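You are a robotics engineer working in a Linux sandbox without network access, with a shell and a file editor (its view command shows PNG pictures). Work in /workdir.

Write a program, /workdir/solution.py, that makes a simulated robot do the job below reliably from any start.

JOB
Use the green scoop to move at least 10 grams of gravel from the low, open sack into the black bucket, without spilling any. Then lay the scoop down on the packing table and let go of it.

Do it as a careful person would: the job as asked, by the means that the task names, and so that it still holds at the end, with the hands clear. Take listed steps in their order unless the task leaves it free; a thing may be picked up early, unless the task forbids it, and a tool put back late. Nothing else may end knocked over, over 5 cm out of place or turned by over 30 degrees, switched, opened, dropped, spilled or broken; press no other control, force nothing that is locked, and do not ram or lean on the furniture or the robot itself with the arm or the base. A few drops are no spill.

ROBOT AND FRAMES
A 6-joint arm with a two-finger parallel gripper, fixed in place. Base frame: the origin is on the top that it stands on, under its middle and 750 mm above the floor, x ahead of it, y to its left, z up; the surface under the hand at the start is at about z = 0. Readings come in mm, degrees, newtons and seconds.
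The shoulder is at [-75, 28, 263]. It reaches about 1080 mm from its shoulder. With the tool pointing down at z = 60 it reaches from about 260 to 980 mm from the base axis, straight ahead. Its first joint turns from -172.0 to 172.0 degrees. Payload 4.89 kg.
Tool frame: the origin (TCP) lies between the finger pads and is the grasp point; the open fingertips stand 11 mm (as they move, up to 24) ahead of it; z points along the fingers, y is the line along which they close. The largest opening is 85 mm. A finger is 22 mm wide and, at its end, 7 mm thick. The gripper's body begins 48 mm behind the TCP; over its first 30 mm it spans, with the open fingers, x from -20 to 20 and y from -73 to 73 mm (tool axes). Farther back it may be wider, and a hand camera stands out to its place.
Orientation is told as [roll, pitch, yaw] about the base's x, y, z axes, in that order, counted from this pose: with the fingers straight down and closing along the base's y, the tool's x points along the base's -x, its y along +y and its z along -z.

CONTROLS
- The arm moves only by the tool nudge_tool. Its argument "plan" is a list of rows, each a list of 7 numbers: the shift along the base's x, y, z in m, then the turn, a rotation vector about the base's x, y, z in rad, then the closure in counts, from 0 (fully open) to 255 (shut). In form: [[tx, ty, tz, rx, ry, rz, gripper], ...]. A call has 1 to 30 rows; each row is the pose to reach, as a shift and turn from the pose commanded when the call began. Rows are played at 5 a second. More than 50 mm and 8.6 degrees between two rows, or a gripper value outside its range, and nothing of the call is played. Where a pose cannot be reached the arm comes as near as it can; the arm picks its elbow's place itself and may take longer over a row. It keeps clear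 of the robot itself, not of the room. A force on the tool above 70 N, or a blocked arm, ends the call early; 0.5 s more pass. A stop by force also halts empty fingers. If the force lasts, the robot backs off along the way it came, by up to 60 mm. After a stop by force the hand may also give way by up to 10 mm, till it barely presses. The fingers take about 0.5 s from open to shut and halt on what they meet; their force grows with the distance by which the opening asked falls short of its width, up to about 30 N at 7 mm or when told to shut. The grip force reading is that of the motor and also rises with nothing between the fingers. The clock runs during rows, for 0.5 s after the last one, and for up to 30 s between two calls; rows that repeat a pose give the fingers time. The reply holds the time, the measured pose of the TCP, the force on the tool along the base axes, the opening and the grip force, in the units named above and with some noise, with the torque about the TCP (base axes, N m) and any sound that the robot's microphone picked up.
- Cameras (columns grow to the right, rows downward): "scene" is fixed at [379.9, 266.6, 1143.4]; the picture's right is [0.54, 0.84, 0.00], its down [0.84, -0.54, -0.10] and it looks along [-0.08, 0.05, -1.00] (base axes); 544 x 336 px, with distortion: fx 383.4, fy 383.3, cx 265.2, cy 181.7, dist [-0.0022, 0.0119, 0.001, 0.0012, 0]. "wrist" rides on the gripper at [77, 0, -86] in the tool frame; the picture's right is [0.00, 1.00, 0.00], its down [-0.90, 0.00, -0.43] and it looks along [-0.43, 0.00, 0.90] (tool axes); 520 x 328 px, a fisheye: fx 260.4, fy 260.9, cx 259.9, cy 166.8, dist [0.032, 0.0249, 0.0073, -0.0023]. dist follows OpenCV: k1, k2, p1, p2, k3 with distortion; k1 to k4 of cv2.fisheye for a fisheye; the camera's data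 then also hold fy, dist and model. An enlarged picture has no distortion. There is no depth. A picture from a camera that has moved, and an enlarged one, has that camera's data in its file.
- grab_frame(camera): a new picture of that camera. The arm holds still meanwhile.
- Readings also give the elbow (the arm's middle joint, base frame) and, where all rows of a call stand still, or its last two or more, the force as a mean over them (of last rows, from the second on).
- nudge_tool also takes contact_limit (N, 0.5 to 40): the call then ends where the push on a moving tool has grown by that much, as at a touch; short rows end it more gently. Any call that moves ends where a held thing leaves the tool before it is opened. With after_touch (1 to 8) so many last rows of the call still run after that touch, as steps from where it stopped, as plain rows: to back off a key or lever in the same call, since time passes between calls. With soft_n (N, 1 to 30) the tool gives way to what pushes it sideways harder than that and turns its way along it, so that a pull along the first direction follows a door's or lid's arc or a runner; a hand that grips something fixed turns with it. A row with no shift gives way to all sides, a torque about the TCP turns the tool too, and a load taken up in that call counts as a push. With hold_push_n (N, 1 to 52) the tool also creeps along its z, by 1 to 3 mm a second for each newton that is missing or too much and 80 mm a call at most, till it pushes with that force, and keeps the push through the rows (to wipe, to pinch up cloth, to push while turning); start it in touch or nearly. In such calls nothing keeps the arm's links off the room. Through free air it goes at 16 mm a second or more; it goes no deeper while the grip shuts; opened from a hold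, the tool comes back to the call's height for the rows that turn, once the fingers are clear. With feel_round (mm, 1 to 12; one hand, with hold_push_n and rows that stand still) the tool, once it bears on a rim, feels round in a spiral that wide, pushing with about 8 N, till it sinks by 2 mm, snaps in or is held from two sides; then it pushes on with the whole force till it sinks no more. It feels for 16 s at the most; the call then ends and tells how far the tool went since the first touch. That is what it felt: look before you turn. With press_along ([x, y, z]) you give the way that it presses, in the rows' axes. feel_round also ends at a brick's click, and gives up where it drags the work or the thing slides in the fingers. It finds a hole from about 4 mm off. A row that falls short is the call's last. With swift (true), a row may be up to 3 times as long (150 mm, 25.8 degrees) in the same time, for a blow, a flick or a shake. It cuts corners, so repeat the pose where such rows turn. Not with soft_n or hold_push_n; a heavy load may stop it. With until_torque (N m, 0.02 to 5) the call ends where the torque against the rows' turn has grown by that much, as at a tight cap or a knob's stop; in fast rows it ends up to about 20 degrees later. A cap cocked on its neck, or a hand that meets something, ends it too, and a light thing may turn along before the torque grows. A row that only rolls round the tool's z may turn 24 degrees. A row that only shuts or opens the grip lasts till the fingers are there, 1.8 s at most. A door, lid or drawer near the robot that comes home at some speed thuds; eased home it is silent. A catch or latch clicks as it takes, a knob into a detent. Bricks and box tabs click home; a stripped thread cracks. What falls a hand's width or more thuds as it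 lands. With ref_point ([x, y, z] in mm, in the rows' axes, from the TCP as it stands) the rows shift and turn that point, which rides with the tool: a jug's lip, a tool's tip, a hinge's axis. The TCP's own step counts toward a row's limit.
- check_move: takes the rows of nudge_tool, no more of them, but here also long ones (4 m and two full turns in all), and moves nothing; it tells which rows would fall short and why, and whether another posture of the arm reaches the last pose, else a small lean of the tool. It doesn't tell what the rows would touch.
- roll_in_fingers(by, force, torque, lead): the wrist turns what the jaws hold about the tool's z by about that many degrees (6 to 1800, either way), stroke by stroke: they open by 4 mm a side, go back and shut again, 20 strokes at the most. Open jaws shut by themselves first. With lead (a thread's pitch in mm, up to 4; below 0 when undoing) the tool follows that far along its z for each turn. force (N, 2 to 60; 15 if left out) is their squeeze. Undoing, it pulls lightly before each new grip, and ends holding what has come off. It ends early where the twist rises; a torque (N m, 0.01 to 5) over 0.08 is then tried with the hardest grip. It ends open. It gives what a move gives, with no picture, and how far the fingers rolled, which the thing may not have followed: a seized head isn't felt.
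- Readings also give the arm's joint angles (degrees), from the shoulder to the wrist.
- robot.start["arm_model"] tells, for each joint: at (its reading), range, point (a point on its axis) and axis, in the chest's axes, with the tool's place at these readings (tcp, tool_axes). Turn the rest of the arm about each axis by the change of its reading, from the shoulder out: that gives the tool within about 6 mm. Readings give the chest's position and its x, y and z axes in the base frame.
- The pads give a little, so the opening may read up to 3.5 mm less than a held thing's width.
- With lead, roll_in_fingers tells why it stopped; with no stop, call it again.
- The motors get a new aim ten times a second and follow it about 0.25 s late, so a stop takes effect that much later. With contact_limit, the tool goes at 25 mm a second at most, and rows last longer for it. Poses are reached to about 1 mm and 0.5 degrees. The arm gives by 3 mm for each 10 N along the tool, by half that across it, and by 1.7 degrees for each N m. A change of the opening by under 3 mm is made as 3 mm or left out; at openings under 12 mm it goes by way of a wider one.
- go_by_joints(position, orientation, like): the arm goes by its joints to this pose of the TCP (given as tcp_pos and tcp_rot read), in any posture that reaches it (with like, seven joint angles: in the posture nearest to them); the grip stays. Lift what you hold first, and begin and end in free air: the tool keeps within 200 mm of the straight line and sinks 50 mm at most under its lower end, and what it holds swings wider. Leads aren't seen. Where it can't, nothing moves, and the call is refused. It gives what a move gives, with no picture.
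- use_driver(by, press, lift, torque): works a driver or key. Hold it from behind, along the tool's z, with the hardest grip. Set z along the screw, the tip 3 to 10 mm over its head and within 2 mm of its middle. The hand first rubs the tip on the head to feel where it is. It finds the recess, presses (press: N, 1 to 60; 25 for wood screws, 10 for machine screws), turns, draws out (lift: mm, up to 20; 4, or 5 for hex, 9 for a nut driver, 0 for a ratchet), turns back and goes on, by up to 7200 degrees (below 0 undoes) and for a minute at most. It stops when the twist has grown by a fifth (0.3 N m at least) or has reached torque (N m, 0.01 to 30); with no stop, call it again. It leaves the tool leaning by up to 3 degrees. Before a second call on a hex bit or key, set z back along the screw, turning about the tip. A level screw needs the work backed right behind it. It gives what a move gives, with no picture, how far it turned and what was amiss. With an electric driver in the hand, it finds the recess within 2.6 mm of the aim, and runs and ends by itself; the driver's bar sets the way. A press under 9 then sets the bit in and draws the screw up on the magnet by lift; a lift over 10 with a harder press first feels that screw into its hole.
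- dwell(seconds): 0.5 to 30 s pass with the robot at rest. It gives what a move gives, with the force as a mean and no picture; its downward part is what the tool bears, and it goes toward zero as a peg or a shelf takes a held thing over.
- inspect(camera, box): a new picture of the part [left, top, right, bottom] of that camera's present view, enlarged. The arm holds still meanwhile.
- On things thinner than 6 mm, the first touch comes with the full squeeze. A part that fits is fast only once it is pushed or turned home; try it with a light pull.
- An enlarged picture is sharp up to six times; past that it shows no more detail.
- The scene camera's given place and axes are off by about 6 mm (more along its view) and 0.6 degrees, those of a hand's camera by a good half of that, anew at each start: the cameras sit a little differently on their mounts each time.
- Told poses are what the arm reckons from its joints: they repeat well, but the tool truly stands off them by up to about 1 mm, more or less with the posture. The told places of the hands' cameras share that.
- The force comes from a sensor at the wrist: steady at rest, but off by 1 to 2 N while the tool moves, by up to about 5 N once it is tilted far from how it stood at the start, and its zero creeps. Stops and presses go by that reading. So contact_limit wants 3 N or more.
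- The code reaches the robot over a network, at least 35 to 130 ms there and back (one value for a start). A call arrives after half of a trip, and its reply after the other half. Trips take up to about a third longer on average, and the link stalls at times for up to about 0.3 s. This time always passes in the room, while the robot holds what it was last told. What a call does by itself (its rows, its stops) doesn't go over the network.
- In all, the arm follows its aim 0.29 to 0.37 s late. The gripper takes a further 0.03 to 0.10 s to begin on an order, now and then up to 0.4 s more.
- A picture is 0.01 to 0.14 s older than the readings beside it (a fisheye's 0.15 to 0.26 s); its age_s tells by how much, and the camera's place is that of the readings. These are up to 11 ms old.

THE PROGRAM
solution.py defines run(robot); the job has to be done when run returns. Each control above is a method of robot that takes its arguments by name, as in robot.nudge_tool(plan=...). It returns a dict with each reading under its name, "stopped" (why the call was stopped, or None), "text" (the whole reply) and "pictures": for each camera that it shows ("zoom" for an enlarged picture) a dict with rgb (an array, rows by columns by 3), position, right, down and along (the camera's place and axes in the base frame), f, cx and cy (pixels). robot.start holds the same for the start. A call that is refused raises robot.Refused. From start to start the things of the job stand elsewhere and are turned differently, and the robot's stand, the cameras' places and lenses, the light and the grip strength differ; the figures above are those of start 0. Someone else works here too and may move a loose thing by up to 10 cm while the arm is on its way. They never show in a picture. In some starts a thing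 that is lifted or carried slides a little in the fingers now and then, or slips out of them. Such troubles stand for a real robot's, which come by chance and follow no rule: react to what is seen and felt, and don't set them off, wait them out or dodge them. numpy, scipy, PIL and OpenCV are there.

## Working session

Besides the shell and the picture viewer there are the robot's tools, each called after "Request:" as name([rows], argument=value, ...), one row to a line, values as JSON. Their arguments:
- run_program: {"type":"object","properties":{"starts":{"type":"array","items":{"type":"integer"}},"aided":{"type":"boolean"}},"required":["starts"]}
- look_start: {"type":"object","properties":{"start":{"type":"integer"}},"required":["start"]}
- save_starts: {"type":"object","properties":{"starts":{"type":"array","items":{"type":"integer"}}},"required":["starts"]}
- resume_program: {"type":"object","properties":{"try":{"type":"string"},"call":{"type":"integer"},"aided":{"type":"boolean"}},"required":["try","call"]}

Start 0 reads:
t: 0.0
tcp_pos: [37.9, 558.6, 426.4]
tcp_rot: [0.0, 0.0, 0.0]
wrist_force: [0.0, 0.0, 0.0]
wrist_torque: [0.0, 0.0, 0.0]
opening: 85.1
grasp_force: 0.2
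joint angles: [78.4, 6.9, 0.0, 85.5, 92.4, 90.0, 78.4]
elbow: [63.1, 52.1, 685.1]
chest position: [-0.1, 0.2, 263.2]
chest axes: [[1.0, 0.0, 0.0], [0.0, 1.0, 0.0], [0.0, 0.0, 1.0]]
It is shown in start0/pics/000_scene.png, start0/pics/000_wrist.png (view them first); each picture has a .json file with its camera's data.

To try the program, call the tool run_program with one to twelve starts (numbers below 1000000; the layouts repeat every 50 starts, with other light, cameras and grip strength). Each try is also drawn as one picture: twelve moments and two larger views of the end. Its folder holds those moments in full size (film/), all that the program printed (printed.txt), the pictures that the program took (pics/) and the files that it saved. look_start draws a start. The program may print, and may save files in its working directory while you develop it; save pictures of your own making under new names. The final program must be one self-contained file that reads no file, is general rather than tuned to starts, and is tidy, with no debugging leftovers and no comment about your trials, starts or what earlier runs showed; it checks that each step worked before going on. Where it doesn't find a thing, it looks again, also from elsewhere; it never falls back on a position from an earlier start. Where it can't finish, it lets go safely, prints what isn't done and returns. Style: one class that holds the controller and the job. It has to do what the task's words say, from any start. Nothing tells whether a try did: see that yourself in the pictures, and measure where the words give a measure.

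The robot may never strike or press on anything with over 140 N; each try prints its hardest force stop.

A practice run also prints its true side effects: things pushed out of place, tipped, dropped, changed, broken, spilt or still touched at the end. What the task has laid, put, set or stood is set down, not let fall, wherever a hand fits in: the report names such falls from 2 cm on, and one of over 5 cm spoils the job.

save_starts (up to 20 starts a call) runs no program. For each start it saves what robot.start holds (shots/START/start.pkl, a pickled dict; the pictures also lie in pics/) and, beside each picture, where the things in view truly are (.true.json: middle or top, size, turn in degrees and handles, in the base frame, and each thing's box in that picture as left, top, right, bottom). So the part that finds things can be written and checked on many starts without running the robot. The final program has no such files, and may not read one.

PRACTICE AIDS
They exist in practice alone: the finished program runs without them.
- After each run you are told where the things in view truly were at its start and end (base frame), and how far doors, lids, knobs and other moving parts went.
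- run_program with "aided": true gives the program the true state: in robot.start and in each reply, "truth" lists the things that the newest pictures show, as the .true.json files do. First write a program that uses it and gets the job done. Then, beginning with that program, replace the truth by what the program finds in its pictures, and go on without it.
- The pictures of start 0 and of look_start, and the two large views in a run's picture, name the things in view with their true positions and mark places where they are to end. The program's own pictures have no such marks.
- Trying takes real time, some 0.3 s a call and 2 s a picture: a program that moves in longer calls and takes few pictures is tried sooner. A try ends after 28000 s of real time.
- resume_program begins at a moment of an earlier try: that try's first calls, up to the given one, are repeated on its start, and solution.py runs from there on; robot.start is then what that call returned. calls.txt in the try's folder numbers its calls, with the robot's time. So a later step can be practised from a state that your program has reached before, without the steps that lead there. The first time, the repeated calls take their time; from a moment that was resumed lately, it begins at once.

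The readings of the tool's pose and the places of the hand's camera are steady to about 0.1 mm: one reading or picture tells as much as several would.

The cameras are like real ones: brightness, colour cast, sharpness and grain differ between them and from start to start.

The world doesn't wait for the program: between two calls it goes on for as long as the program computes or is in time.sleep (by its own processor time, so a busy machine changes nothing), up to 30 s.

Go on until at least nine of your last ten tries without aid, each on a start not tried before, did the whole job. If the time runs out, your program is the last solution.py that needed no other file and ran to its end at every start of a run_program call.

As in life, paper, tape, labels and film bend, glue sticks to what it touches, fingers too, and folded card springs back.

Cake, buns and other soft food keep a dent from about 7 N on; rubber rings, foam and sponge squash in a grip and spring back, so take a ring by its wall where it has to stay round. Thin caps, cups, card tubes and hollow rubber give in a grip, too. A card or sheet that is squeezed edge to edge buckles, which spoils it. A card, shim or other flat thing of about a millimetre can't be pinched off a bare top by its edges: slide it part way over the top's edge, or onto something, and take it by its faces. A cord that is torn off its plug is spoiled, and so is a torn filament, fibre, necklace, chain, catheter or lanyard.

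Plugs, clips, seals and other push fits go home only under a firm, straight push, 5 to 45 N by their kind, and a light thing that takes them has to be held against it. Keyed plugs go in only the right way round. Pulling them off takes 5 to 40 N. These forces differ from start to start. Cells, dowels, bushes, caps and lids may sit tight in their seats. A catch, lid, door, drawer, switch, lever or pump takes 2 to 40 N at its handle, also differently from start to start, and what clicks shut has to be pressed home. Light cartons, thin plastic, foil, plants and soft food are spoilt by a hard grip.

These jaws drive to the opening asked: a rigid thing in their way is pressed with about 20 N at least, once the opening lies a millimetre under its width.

```bash
cd /workdir && ls -laR . | head -50 && cat start0/pics/*.json; nproc; python3 -c "import cv2, scipy, numpy; print(cv2.__version__, scipy.__version__, numpy.__version__)"
```

```text
.:
total 16
drwxr-xr-x  4 agent agent 4096 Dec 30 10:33 .
drwxr-xr-x 22 root  root  4096 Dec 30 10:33 ..
drwxr-xr-x  2 agent agent 4096 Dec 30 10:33 pics
drwxr-xr-x  3 agent agent 4096 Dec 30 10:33 start0

./pics:
total 8
drwxr-xr-x 2 agent agent 4096 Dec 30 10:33 .
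drwxr-xr-x 4 agent agent 4096 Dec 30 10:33 ..

./start0:
total 12
drwxr-xr-x 3 agent agent 4096 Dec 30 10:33 .
drwxr-xr-x 4 agent agent 4096 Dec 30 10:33 ..
drwxr-xr-x 2 agent agent 4096 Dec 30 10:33 pics

./start0/pics:
total 580
drwxr-xr-x 2 agent agent   4096 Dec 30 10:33 .
drwxr-xr-x 3 agent agent   4096 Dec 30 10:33 ..
-rw-r--r-- 1 agent agent    272 Jan  1  1970 000_scene.json
-rw-r--r-- 1 agent agent 298548 Jan  1  1970 000_scene.png
-rw-r--r-- 1 agent agent    267 Jan  1  1970 000_wrist.json
-rw-r--r-- 1 agent agent 277166 Jan  1  1970 000_wrist.png
{"position": [379.9, 266.6, 1143.4], "right": [0.5417, 0.8406, 0.0], "down": [0.8366, -0.5392, -0.0971], "along": [-0.0816, 0.0526, -0.9953], "f": 383.4, "cx": 265.2, "cy": 181.7, "fy": 383.3, "dist": [-0.0022, 0.0119, 0.001, 0.0012, 0], "model": "radial", "age_s": 0.085}{"position": [-39.1, 559.5, 512.4], "right": [-0.0021, 1.0, 0.0005], "down": [0.9025, 0.0017, 0.4307], "along": [0.4307, 0.0015, -0.9025], "f": 260.4, "cx": 259.9, "cy": 166.8, "fy": 260.9, "dist": [0.032, 0.0249, 0.0073, -0.0023], "model": "fisheye", "age_s": 0.209}2
4.12.0 1.16.1 2.3.5
```

View /workdir/start0/pics/000_scene.png

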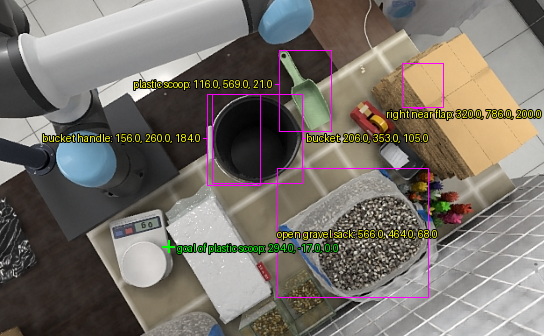

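View /workdir/start0/pics/000_wrist.png

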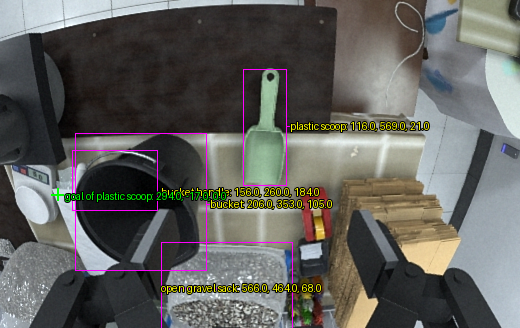

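Request:
save_starts(starts=[0,1,2,3,4,5,6,7,8,9,10,11,12,13,14,15,16,17,18,19])

```text
shots/0: start.pkl, pics/000_scene.true.json, pics/000_wrist.true.json
shots/1: start.pkl, pics/000_scene.true.json, pics/000_wrist.true.json
shots/2: start.pkl, pics/000_scene.true.json, pics/000_wrist.true.json
shots/3: start.pkl, pics/000_scene.true.json, pics/000_wrist.true.json
shots/4: start.pkl, pics/000_scene.true.json, pics/000_wrist.true.json
shots/5: start.pkl, pics/000_scene.true.json, pics/000_wrist.true.json
shots/6: start.pkl, pics/000_scene.true.json, pics/000_wrist.true.json
shots/7: start.pkl, pics/000_scene.true.json, pics/000_wrist.true.json
shots/8: start.pkl, pics/000_scene.true.json, pics/000_wrist.true.json
shots/9: start.pkl, pics/000_scene.true.json, pics/000_wrist.true.json
shots/10: start.pkl, pics/000_scene.true.json, pics/000_wrist.true.json
shots/11: start.pkl, pics/000_scene.true.json, pics/000_wrist.true.json
shots/12: start.pkl, pics/000_scene.true.json, pics/000_wrist.true.json
shots/13: start.pkl, pics/000_scene.true.json, pics/000_wrist.true.json
shots/14: start.pkl, pics/000_scene.true.json, pics/000_wrist.true.json
shots/15: start.pkl, pics/000_scene.true.json, pics/000_wrist.true.json
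shots/16: start.pkl, pics/000_scene.true.json, pics/000_wrist.true.json
shots/17: start.pkl, pics/000_scene.true.json, pics/000_wrist.true.json
shots/18: start.pkl, pics/000_scene.true.json, pics/000_wrist.true.json
shots/19: start.pkl, pics/000_scene.true.json, pics/000_wrist.true.json
```

Request:
look_start(start=1)

```text
t: 0.0
tcp_pos: [436.5, 51.0, 443.1]
tcp_rot: [0.0, 0.0, 0.0]
wrist_force: [0.0, 0.0, 0.0]
wrist_torque: [0.0, 0.0, 0.0]
opening: 85.2
grasp_force: 0.0
joint angles: [-12.9, -18.7, 0.0, 105.8, 87.1, 90.0, -12.9]
elbow: [-71.2, 36.9, 665.9]
chest position: [0.0, -0.0, 263.1]
chest axes: [[1.0, 0.0, 0.0], [0.0, 1.0, 0.0], [0.0, 0.0, 1.0]]
pictures: runs/002_start1/pics/000_scene.png, runs/002_start1/pics/000_wrist.png
```

```bash
cd /workdir && cat shots/0/pics/000_scene.true.json; echo; cat shots/0/pics/000_wrist.true.json; echo; python3 -c "
import pickle
d=pickle.load(open('shots/0/start.pkl','rb'))
for k,v in d.items():
    if k=='pictures':
        for c,p in v.items(): print(c,{a:(b if a!='rgb' else b.shape) for a,b in p.items()})
    else: print(k,':',v)
"
```

```text
{"time_s": 0.0, "things": [{"name": "plastic scoop", "centre": [116.0, 569.0, 21.0], "size": [253.0, 82.0, 43.0], "yaw": -4.0, "tilt": 0, "foot_top_z": [-1.0, 44.0], "handles": [[55.0, 574.0, 37.0]], "box": [279, 50, 331, 131]}, {"name": "open gravel sack", "centre": [566.0, 464.0, 68.0], "size": [361.0, 275.0, 135.0], "yaw": -90.0, "tilt": 0, "foot_top_z": [0.0, 135.0], "box": [277, 168, 428, 297]}, {"name": "bucket", "centre": [206.0, 353.0, 105.0], "size": [220.0, 217.0, 210.0], "yaw": -28.0, "tilt": 0, "foot_top_z": [0.0, 210.0], "box": [212, 94, 302, 183]}, {"name": "packing table top", "top": [294.0, -17.0, 0.0], "size": [1425.0, 828.0], "yaw": -90.0}, {"name": "bucket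 handle", "centre": [156.0, 260.0, 184.0], "handles": [[151.0, 251.0, 184.0]], "moves": "turns", "axis": [0.88, -0.48, 0.0], "pivot": [206.0, 353.0, 190.0], "now": 93.0, "shut_open": [93.0, -93.0], "box": [207, 94, 260, 185]}, {"name": "right near flap", "centre": [320.0, 786.0, 200.0], "handles": [[320.0, 765.0, 200.0]], "moves": "turns", "axis": [1.0, 0.01, 0.0], "pivot": [320.0, 813.0, 202.0], "now": 0.1, "shut_open": [90.0, 0.0], "box": [402, 63, 443, 107]}]}
{"time_s": 0.0, "things": [{"name": "plastic scoop", "centre": [116.0, 569.0, 21.0], "size": [253.0, 82.0, 43.0], "yaw": -4.0, "tilt": 0, "foot_top_z": [-1.0, 44.0], "handles": [[55.0, 574.0, 37.0]], "box": [243, 69, 286, 185]}, {"name": "open gravel sack", "centre": [566.0, 464.0, 68.0], "size": [361.0, 275.0, 135.0], "yaw": -90.0, "tilt": 0, "foot_top_z": [0.0, 135.0], "box": [161, 242, 292, 339]}, {"name": "bucket", "centre": [206.0, 353.0, 105.0], "size": [220.0, 217.0, 210.0], "yaw": -28.0, "tilt": 0, "foot_top_z": [0.0, 210.0], "box": [75, 133, 206, 270]}, {"name": "packing table top", "top": [294.0, -17.0, 0.0], "size": [1425.0, 828.0], "yaw": -90.0}, {"name": "bucket handle", "centre": [156.0, 260.0, 184.0], "handles": [[151.0, 251.0, 184.0]], "moves": "turns", "axis": [0.88, -0.48, 0.0], "pivot": [206.0, 353.0, 190.0], "now": 93.0, "shut_open": [93.0, -93.0], "box": [72, 150, 157, 210]}, {"name": "right near flap", "centre": [320.0, 786.0, 200.0], "handles": [[320.0, 765.0, 200.0]], "moves": "turns", "axis": [1.0, 0.01, 0.0], "pivot": [320.0, 813.0, 202.0], "now": 0.1, "shut_open": [90.0, 0.0]}]}
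stopped : None
text : t: 0.0
tcp_pos: [37.9, 558.6, 426.4]
tcp_rot: [0.0, 0.0, 0.0]
wrist_force: [0.0, 0.0, 0.0]
wrist_torque: [0.0, 0.0, 0.0]
opening: 85.1
grasp_force: 0.2
joint angles: [78.4, 6.9, 0.0, 85.5, 92.4, 90.0, 78.4]
elbow: [63.1, 52.1, 685.1]
chest position: [-0.1, 0.2, 263.2]
chest axes: [[1.0, 0.0, 0.0], [0.0, 1.0, 0.0], [0.0, 0.0, 1.0]]
t : 0.0
tcp_pos : [37.9, 558.6, 426.4]
tcp_rot : [0.0, 0.0, 0.0]
wrist_force : [0.0, 0.0, 0.0]
wrist_torque : [0.0, 0.0, 0.0]
opening : 85.1
grasp_force : 0.2
joint angles : [78.4, 6.9, 0.0, 85.5, 92.4, 90.0, 78.4]
elbow : [63.1, 52.1, 685.1]
chest position : [-0.1, 0.2, 263.2]
chest axes : [[1.0, 0.0, 0.0], [0.0, 1.0, 0.0], [0.0, 0.0, 1.0]]
scene {'position': array([ 379.9,  266.6, 1143.4]), 'right': array([0.5417, 0.8406, 0.    ]), 'down': array([ 0.8366, -0.5392, -0.0971]), 'along': array([-0.0816,  0.0526, -0.9953]), 'f': 383.4, 'cx': 265.2, 'cy': 181.7, 'fy': 383.3, 'dist': array([-0.0022,  0.0119,  0.001 ,  0.0012,  0.    ]), 'model': 'radial', 'age_s': 0.085, 'rgb': (336, 544, 3)}
wrist {'position': array([-39.1, 559.5, 512.4]), 'right': array([-2.1e-03,  1.0e+00,  5.0e-04]), 'down': array([0.9025, 0.0017, 0.4307]), 'along': array([ 0.4307,  0.0015, -0.9025]), 'f': 260.4, 'cx': 259.9, 'cy': 166.8, 'fy': 260.9, 'dist': array([ 0.032 ,  0.0249,  0.0073, -0.0023]), 'model': 'fisheye', 'age_s': 0.209, 'rgb': (328, 520, 3)}
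arm_model : {'at': [78.4, 6.93, 0.0, 85.48, 92.41, 90.02, 78.38], 'range': [[-170.0, 170.0], [-95.0, 112.0], [0.0, 0.0], [2.0, 164.0], [-66.0, 273.0], [-170.0, 170.0], [-175.0, 175.0]], 'point': [[60.0, 0.0, 0.0], [-75.2, 27.8, 0.0], [-75.2, 27.8, 0.0], [63.5, 51.6, 421.9], [142.2, 435.3, 405.4], [17.8, 460.8, 405.4], [38.0, 558.8, 305.5]], 'axis': [[0.0, 0.0, 1.0], [-0.9796, 0.2011, 0.0], [0.0, 0.0, 0.0], [-0.9796, 0.2011, 0.0], [0.9796, -0.2011, 0.0], [-0.2011, -0.9796, 0.0], [0.0004, -0.0001, -1.0]], 'slides': [False, False, False, False, False, False, False], 'tcp': [38.0, 558.8, 163.4], 'tool_axes': [[-1.0, -0.0003, -0.0004], [-0.0003, 1.0, -0.0001], [0.0004, -0.0001, -1.0]]}
```

Request:
save_starts(starts=[20,21,22,23,24,25,26,27,28,29,30,31,32,33,34,35,36,37,38,39])

```text
shots/20: start.pkl, pics/000_scene.true.json, pics/000_wrist.true.json
shots/21: start.pkl, pics/000_scene.true.json, pics/000_wrist.true.json
shots/22: start.pkl, pics/000_scene.true.json, pics/000_wrist.true.json
shots/23: start.pkl, pics/000_scene.true.json, pics/000_wrist.true.json
shots/24: start.pkl, pics/000_scene.true.json, pics/000_wrist.true.json
shots/25: start.pkl, pics/000_scene.true.json, pics/000_wrist.true.json
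shots/26: start.pkl, pics/000_scene.true.json, pics/000_wrist.true.json
shots/27: start.pkl, pics/000_scene.true.json, pics/000_wrist.true.json
shots/28: start.pkl, pics/000_scene.true.json, pics/000_wrist.true.json
shots/29: start.pkl, pics/000_scene.true.json, pics/000_wrist.true.json
shots/30: start.pkl, pics/000_scene.true.json, pics/000_wrist.true.json
shots/31: start.pkl, pics/000_scene.true.json, pics/000_wrist.true.json
shots/32: start.pkl, pics/000_scene.true.json, pics/000_wrist.true.json
shots/33: start.pkl, pics/000_scene.true.json, pics/000_wrist.true.json
shots/34: start.pkl, pics/000_scene.true.json, pics/000_wrist.true.json
shots/35: start.pkl, pics/000_scene.true.json, pics/000_wrist.true.json
shots/36: start.pkl, pics/000_scene.true.json, pics/000_wrist.true.json
shots/37: start.pkl, pics/000_scene.true.json, pics/000_wrist.true.json
shots/38: start.pkl, pics/000_scene.true.json, pics/000_wrist.true.json
shots/39: start.pkl, pics/000_scene.true.json, pics/000_wrist.true.json
```

```bash
cd /workdir && mkdir -p dev && cat > dev/mont.py <<'E'
import pickle,sys,numpy as np,cv2
def load(i): return pickle.load(open(f'/workdir/shots/{i}/start.pkl','rb'))
def mont(ims,cols):
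    h=max(i.shape[0] for i in ims); w=max(i.shape[1] for i in ims)
    rows=(len(ims)+cols-1)//cols
    M=np.zeros((rows*h,cols*w,3),np.uint8)
    for k,i in enumerate(ims):
        M[(k//cols)*h:(k//cols)*h+i.shape[0],(k%cols)*w:(k%cols)*w+i.shape[1]]=i
    return M
def save(n,im): cv2.imwrite(n,im[...,::-1])
if __name__=='__main__':
    for cam in ('scene','wrist'):
        for b in range(0,40,12):
            ims=[]
            for i in range(b,min(b+12,40)):
                im=load(i)['pictures'][cam]['rgb'].copy()
                cv2.putText(im,str(i),(5,20),0,0.7,(255,0,0),2)
                ims.append(im)
            save(f'dev/m_{cam}_{b}.png',mont(ims,3))
E
python3 dev/mont.py; python3 - <<'E'
import json,pickle
for i in range(40):
    d=pickle.load(open(f'/workdir/shots/{i}/start.pkl','rb'))
    T={}
    for c in ('wrist','scene'):
        for t in json.load(open(f'/workdir/shots/{i}/pics/000_{c}.true.json'))['things']: T[t['name']]=t
    s=f"{i} tcp{d['tcp_pos']} {d['tcp_rot']}"
    for n in ('plastic scoop','open gravel sack','bucket','packing table top'):
        t=T.get(n)
        s+=f" | {n[-6:]} "+(f"{[int(x) for x in t.get('centre',t.get('top'))]} {[int(x) for x in t['size']]} {t['yaw']}" if t else 'None')
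    print(s, [n for n in T if n not in ('plastic scoop','open gravel sack','bucket','packing table top','bucket handle')])
E
```

```text
0 tcp[37.9, 558.6, 426.4] [0.0, 0.0, 0.0] |  scoop [116, 569, 21] [253, 82, 43] -4.0 | l sack [566, 464, 68] [361, 275, 135] -90.0 | bucket [206, 353, 105] [220, 217, 210] -28.0 | le top [294, -17, 0] [1425, 828] -90.0 ['right near flap']
1 tcp[436.5, 51.0, 443.1] [0.0, 0.0, 0.0] |  scoop [144, 567, 21] [253, 82, 43] 75.0 | l sack [566, 464, 68] [361, 275, 135] -90.0 | bucket [300, 310, 105] [220, 217, 210] -90.0 | le top [294, -17, 0] [1425, 828] -90.0 ['polythene bag', 'polythene bag pack', 'small glass tank', 'sewn gravel sack']
2 tcp[-78.9, 466.7, 351.6] [0.0, -0.1, 0.1] |  scoop [60, 545, 21] [253, 82, 43] 127.0 | l sack [566, 513, 68] [361, 275, 135] -90.0 | bucket [300, 360, 105] [220, 217, 210] -90.0 | le top [294, 32, 0] [1425, 828] -90.0 []
3 tcp[180.1, 436.5, 395.7] [0.0, 0.0, 0.0] |  scoop [59, 570, 21] [253, 82, 43] -91.0 | l sack [566, 464, 68] [361, 275, 135] -90.0 | bucket [300, 310, 105] [220, 217, 210] -90.0 | le top [294, -17, 0] [1425, 828] -90.0 ['right near flap', 'right lower flap']
4 tcp[254.0, 367.5, 437.8] [0.0, -0.1, 0.1] |  scoop [27, 443, 21] [253, 82, 43] 68.0 | l sack [566, 413, 68] [361, 275, 135] -90.0 | bucket [267, 291, 105] [220, 217, 210] 171.0 | le top [294, -68, 0] [1425, 828] -90.0 ['right near flap']
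5 tcp[448.0, 59.2, 433.0] [0.0, 0.0, -0.1] |  scoop [59, 564, 21] [253, 82, 43] 51.0 | l sack [566, 463, 68] [361, 275, 135] -90.0 | bucket [300, 310, 105] [220, 217, 210] -90.0 | le top [294, -18, 0] [1425, 828] -90.0 ['polythene bag', 'small glass tank', 'polythene bag pack', 'sewn gravel sack']
6 tcp[175.2, 516.9, 447.5] [0.0, 0.0, 0.0] |  scoop [119, 561, 21] [253, 82, 43] -73.0 | l sack [566, 413, 68] [361, 275, 135] -90.0 | bucket [300, 260, 105] [220, 217, 210] -90.0 | le top [294, -68, 0] [1425, 828] -90.0 ['right near flap', 'right lower flap', 'box near wall', 'top flat box']
7 tcp[-66.2, 519.3, 344.9] [0.0, 0.0, 0.0] |  scoop [194, 576, 21] [253, 82, 43] -3.0 | l sack [566, 463, 68] [361, 275, 135] -90.0 | bucket [266, 363, 105] [220, 217, 210] 161.0 | le top [294, -18, 0] [1425, 828] -90.0 []
8 tcp[277.8, 389.6, 411.1] [0.0, 0.0, 0.0] |  scoop [21, 438, 21] [253, 82, 43] 12.0 | l sack [566, 463, 68] [361, 275, 135] -90.0 | bucket [300, 310, 105] [220, 217, 210] -90.0 | le top [294, -18, 0] [1425, 828] -90.0 []
9 tcp[137.9, 525.0, 441.0] [0.0, 0.1, 0.0] |  scoop [141, 522, 21] [253, 82, 43] -14.0 | l sack [566, 463, 68] [361, 275, 135] -90.0 | bucket [300, 310, 105] [220, 217, 210] -90.0 | le top [294, -18, 0] [1425, 828] -90.0 ['right near flap', 'right lower flap', 'box near wall']
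10 tcp[472.2, 435.6, 404.7] [0.0, 0.0, 0.0] |  scoop [80, 512, 21] [253, 82, 43] 172.0 | l sack [566, 463, 68] [361, 275, 135] -90.0 | bucket [300, 310, 105] [220, 217, 210] -90.0 | le top [294, -18, 0] [1425, 828] -90.0 ['sack collar', 'right upper flap', 'right far flap', 'right lower flap', 'small glass tank', 'right near flap']
11 tcp[443.7, 214.6, 414.1] [0.0, -0.1, 0.0] |  scoop [53, 442, 21] [253, 82, 43] -127.0 | l sack [566, 414, 68] [361, 275, 135] -90.0 | bucket [300, 260, 105] [220, 217, 210] -90.0 | le top [294, -67, 0] [1425, 828] -90.0 ['sack collar', 'small glass tank', 'polythene bag', 'polythene bag pack']
12 tcp[27.3, 628.2, 364.5] [0.0, 0.0, 0.0] |  scoop [213, 541, 21] [253, 82, 43] -12.0 | l sack [566, 463, 68] [361, 275, 135] -90.0 | bucket [300, 310, 105] [220, 217, 210] -90.0 | le top [294, -18, 0] [1425, 828] -90.0 ['right near flap', 'box near wall', 'right lower flap', 'twisted tape scrap', 'tape roll']
13 tcp[562.1, 153.9, 341.8] [0.0, 0.1, 0.0] |  scoop [100, 561, 21] [253, 82, 43] -120.0 | l sack [566, 414, 68] [361, 275, 135] -90.0 | bucket [300, 260, 105] [220, 217, 210] -90.0 | le top [294, -67, 0] [1425, 828] -90.0 ['small glass tank', 'sack collar', 'polythene bag', 'polythene bag pack', 'sewn gravel sack']
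14 tcp[244.0, 567.5, 358.4] [0.0, 0.0, 0.0] |  scoop [41, 544, 21] [253, 82, 43] 31.0 | l sack [566, 463, 68] [361, 275, 135] -90.0 | bucket [300, 310, 105] [220, 217, 210] -90.0 | le top [294, -18, 0] [1425, 828] -90.0 ['right near flap', 'right lower flap', 'box near wall', 'tape roll', 'top flat box', 'right upper flap', 'tape dispenser', 'flat cardboard box']
15 tcp[334.9, 367.0, 363.2] [0.0, 0.0, 0.0] |  scoop [60, 425, 21] [253, 82, 43] 53.0 | l sack [566, 463, 68] [361, 275, 135] -90.0 | bucket [300, 310, 105] [220, 217, 210] -90.0 | le top [294, -18, 0] [1425, 828] -90.0 ['sack collar', 'small glass tank', 'polythene bag', 'polythene bag pack', 'right near flap']
16 tcp[441.9, 286.5, 438.0] [0.0, 0.0, 0.1] |  scoop [42, 372, 21] [253, 82, 43] 93.0 | l sack [566, 463, 68] [361, 275, 135] -90.0 | bucket [300, 310, 105] [220, 217, 210] -90.0 | le top [294, -18, 0] [1425, 828] -90.0 ['sack collar', 'small glass tank']
17 tcp[227.9, 447.6, 434.9] [0.0, -0.1, 0.0] |  scoop [132, 567, 21] [253, 82, 43] 104.0 | l sack [566, 464, 68] [361, 275, 135] -90.0 | bucket [300, 310, 105] [220, 217, 210] -90.0 | le top [294, -17, 0] [1425, 828] -90.0 ['right near flap', 'right lower flap']
18 tcp[240.5, 442.1, 433.1] [0.1, -0.1, 0.1] |  scoop [120, 375, 21] [253, 82, 43] 82.0 | l sack [566, 464, 68] [361, 275, 135] -90.0 | bucket [300, 310, 105] [220, 217, 210] -90.0 | le top [294, -17, 0] [1425, 828] -90.0 ['right near flap', 'right lower flap']
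19 tcp[51.6, 531.1, 370.1] [-0.1, 0.0, 0.0] |  scoop [87, 360, 21] [253, 82, 43] 111.0 | l sack [566, 463, 68] [361, 275, 135] -90.0 | bucket [300, 310, 105] [220, 217, 210] -90.0 | le top [294, -18, 0] [1425, 828] -90.0 ['right near flap', 'right lower flap']
20 tcp[519.3, 184.9, 401.9] [0.0, 0.0, 0.0] |  scoop [31, 414, 21] [253, 82, 43] 13.0 | l sack [566, 414, 68] [361, 275, 135] -90.0 | bucket [300, 260, 105] [220, 217, 210] -90.0 | le top [294, -67, 0] [1425, 828] -90.0 ['small glass tank', 'sack collar', 'polythene bag', 'polythene bag pack']
21 tcp[568.7, 135.2, 407.9] [0.0, -0.1, 0.0] |  scoop [126, 593, 21] [253, 82, 43] -125.0 | l sack [566, 464, 68] [361, 275, 135] -90.0 | bucket [300, 310, 105] [220, 217, 210] -90.0 | le top [294, -17, 0] [1425, 828] -90.0 ['small glass tank', 'polythene bag', 'sack collar', 'polythene bag pack', 'sewn gravel sack']
22 tcp[369.5, 362.3, 423.7] [0.0, 0.0, 0.0] |  scoop [169, 596, 21] [253, 82, 43] 100.0 | l sack [566, 463, 68] [361, 275, 135] -90.0 | bucket [300, 310, 105] [220, 217, 210] -90.0 | le top [294, -18, 0] [1425, 828] -90.0 ['sack collar']
23 tcp[464.4, 371.7, 407.1] [0.0, 0.0, 0.0] |  scoop [177, 565, 21] [253, 82, 43] 175.0 | l sack [566, 513, 68] [361, 275, 135] -90.0 | bucket [261, 373, 105] [220, 217, 210] 0.0 | le top [294, 32, 0] [1425, 828] -90.0 ['sack collar', 'small glass tank', 'polythene bag']
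24 tcp[406.9, 289.3, 388.8] [0.0, 0.0, 0.0] |  scoop [70, 532, 21] [253, 82, 43] 43.0 | l sack [566, 413, 68] [361, 275, 135] -90.0 | bucket [300, 260, 105] [220, 217, 210] -90.0 | le top [294, -68, 0] [1425, 828] -90.0 ['sack collar', 'small glass tank', 'polythene bag', 'polythene bag pack']
25 tcp[337.9, 374.1, 412.9] [0.0, 0.0, 0.0] |  scoop [41, 581, 21] [253, 82, 43] 9.0 | l sack [566, 513, 68] [361, 275, 135] -90.0 | bucket [300, 360, 105] [220, 217, 210] -90.0 | le top [294, 32, 0] [1425, 828] -90.0 ['sack collar']
26 tcp[-54.1, 628.0, 368.4] [0.0, -0.1, 0.0] |  scoop [59, 393, 21] [253, 82, 43] 83.0 | l sack [566, 513, 68] [361, 275, 135] -90.0 | bucket [244, 383, 105] [220, 217, 210] -179.0 | le top [294, 32, 0] [1425, 828] -90.0 []
27 tcp[390.5, 443.5, 392.9] [0.0, 0.0, 0.0] |  scoop [39, 454, 21] [253, 82, 43] 60.0 | l sack [566, 513, 68] [361, 275, 135] -90.0 | bucket [274, 383, 105] [220, 217, 210] -177.0 | le top [294, 32, 0] [1425, 828] -90.0 ['sack collar', 'small glass tank', 'right lower flap', 'right near flap', 'right upper flap']
28 tcp[497.3, 294.2, 404.4] [0.0, 0.0, 0.0] |  scoop [95, 597, 21] [253, 82, 43] -57.0 | l sack [566, 463, 68] [361, 275, 135] -90.0 | bucket [265, 332, 105] [220, 217, 210] -90.0 | le top [294, -18, 0] [1425, 828] -90.0 ['sack collar', 'small glass tank', 'polythene bag', 'polythene bag pack']
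29 tcp[472.8, 388.3, 400.0] [0.0, 0.0, 0.0] |  scoop [83, 482, 21] [253, 82, 43] 90.0 | l sack [566, 463, 68] [361, 275, 135] -90.0 | bucket [258, 326, 105] [220, 217, 210] 90.0 | le top [294, -18, 0] [1425, 828] -90.0 ['sack collar', 'small glass tank', 'right upper flap']
30 tcp[376.5, 237.0, 363.2] [0.0, 0.0, 0.0] |  scoop [110, 479, 21] [253, 82, 43] -167.0 | l sack [566, 413, 68] [361, 275, 135] -90.0 | bucket [300, 260, 105] [220, 217, 210] -90.0 | le top [294, -68, 0] [1425, 828] -90.0 ['polythene bag', 'small glass tank', 'sack collar', 'polythene bag pack']
31 tcp[257.5, 428.7, 385.5] [-0.1, 0.0, 0.0] |  scoop [69, 490, 21] [253, 82, 43] -109.0 | l sack [566, 513, 68] [361, 275, 135] -90.0 | bucket [300, 360, 105] [220, 217, 210] -90.0 | le top [294, 32, 0] [1425, 828] -90.0 []
32 tcp[49.3, 558.1, 430.4] [0.0, 0.0, 0.0] |  scoop [194, 510, 21] [253, 82, 43] 176.0 | l sack [566, 414, 68] [361, 275, 135] -90.0 | bucket [300, 260, 105] [220, 217, 210] -90.0 | le top [294, -67, 0] [1425, 828] -90.0 ['right near flap', 'right lower flap', 'box near wall']
33 tcp[414.8, 343.5, 408.4] [0.0, 0.1, 0.0] |  scoop [67, 612, 21] [253, 82, 43] -52.0 | l sack [566, 463, 68] [361, 275, 135] -90.0 | bucket [300, 310, 105] [220, 217, 210] -90.0 | le top [294, -18, 0] [1425, 828] -90.0 ['sack collar', 'small glass tank']
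34 tcp[457.9, 437.9, 363.9] [0.0, 0.0, 0.0] |  scoop [66, 445, 21] [253, 82, 43] 57.0 | l sack [566, 413, 68] [361, 275, 135] -90.0 | bucket [300, 260, 105] [220, 217, 210] -90.0 | le top [294, -68, 0] [1425, 828] -90.0 ['sack collar', 'right upper flap', 'right far flap', 'right lower flap', 'right near flap', 'plastic fern', 'tape roll', 'variegated plastic plant', 'box upper wall', 'flat cardboard box', 'small plastic tub']
35 tcp[-88.0, 458.5, 392.4] [0.1, 0.0, 0.0] |  scoop [100, 592, 21] [253, 82, 43] 75.0 | l sack [566, 513, 68] [361, 275, 135] -90.0 | bucket [300, 360, 105] [220, 217, 210] -90.0 | le top [294, 32, 0] [1425, 828] -90.0 []
36 tcp[533.2, 347.5, 371.7] [0.0, 0.1, 0.0] |  scoop [245, 621, 21] [253, 82, 43] -173.0 | l sack [566, 513, 68] [361, 275, 135] -90.0 | bucket [300, 360, 105] [220, 217, 210] -90.0 | le top [294, 32, 0] [1425, 828] -90.0 ['sack collar', 'small glass tank', 'polythene bag', 'polythene bag pack']
37 tcp[341.7, 311.8, 405.0] [0.0, 0.0, 0.0] |  scoop [314, 224, 21] [253, 82, 43] -111.0 | l sack [728, -72, 68] [361, 275, 135] -135.0 | bucket [441, 28, 105] [220, 217, 210] 130.0 | le top [196, -220, 0] [1425, 828] -135.0 []
38 tcp[390.5, 476.0, 428.2] [0.0, 0.0, 0.0] |  scoop [108, 350, 21] [253, 82, 43] 100.0 | l sack [566, 463, 68] [361, 275, 135] -90.0 | bucket [300, 310, 105] [220, 217, 210] -90.0 | le top [294, -18, 0] [1425, 828] -90.0 ['sack collar', 'right lower flap', 'right near flap', 'right upper flap', 'right far flap', 'tape roll', 'flat cardboard box']
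39 tcp[274.5, 405.8, 432.0] [0.0, 0.0, -0.1] |  scoop [46, 416, 21] [253, 82, 43] 34.0 | l sack [566, 513, 68] [361, 275, 135] -90.0 | bucket [300, 360, 105] [220, 217, 210] -90.0 | le top [294, 32, 0] [1425, 828] -90.0 []
```

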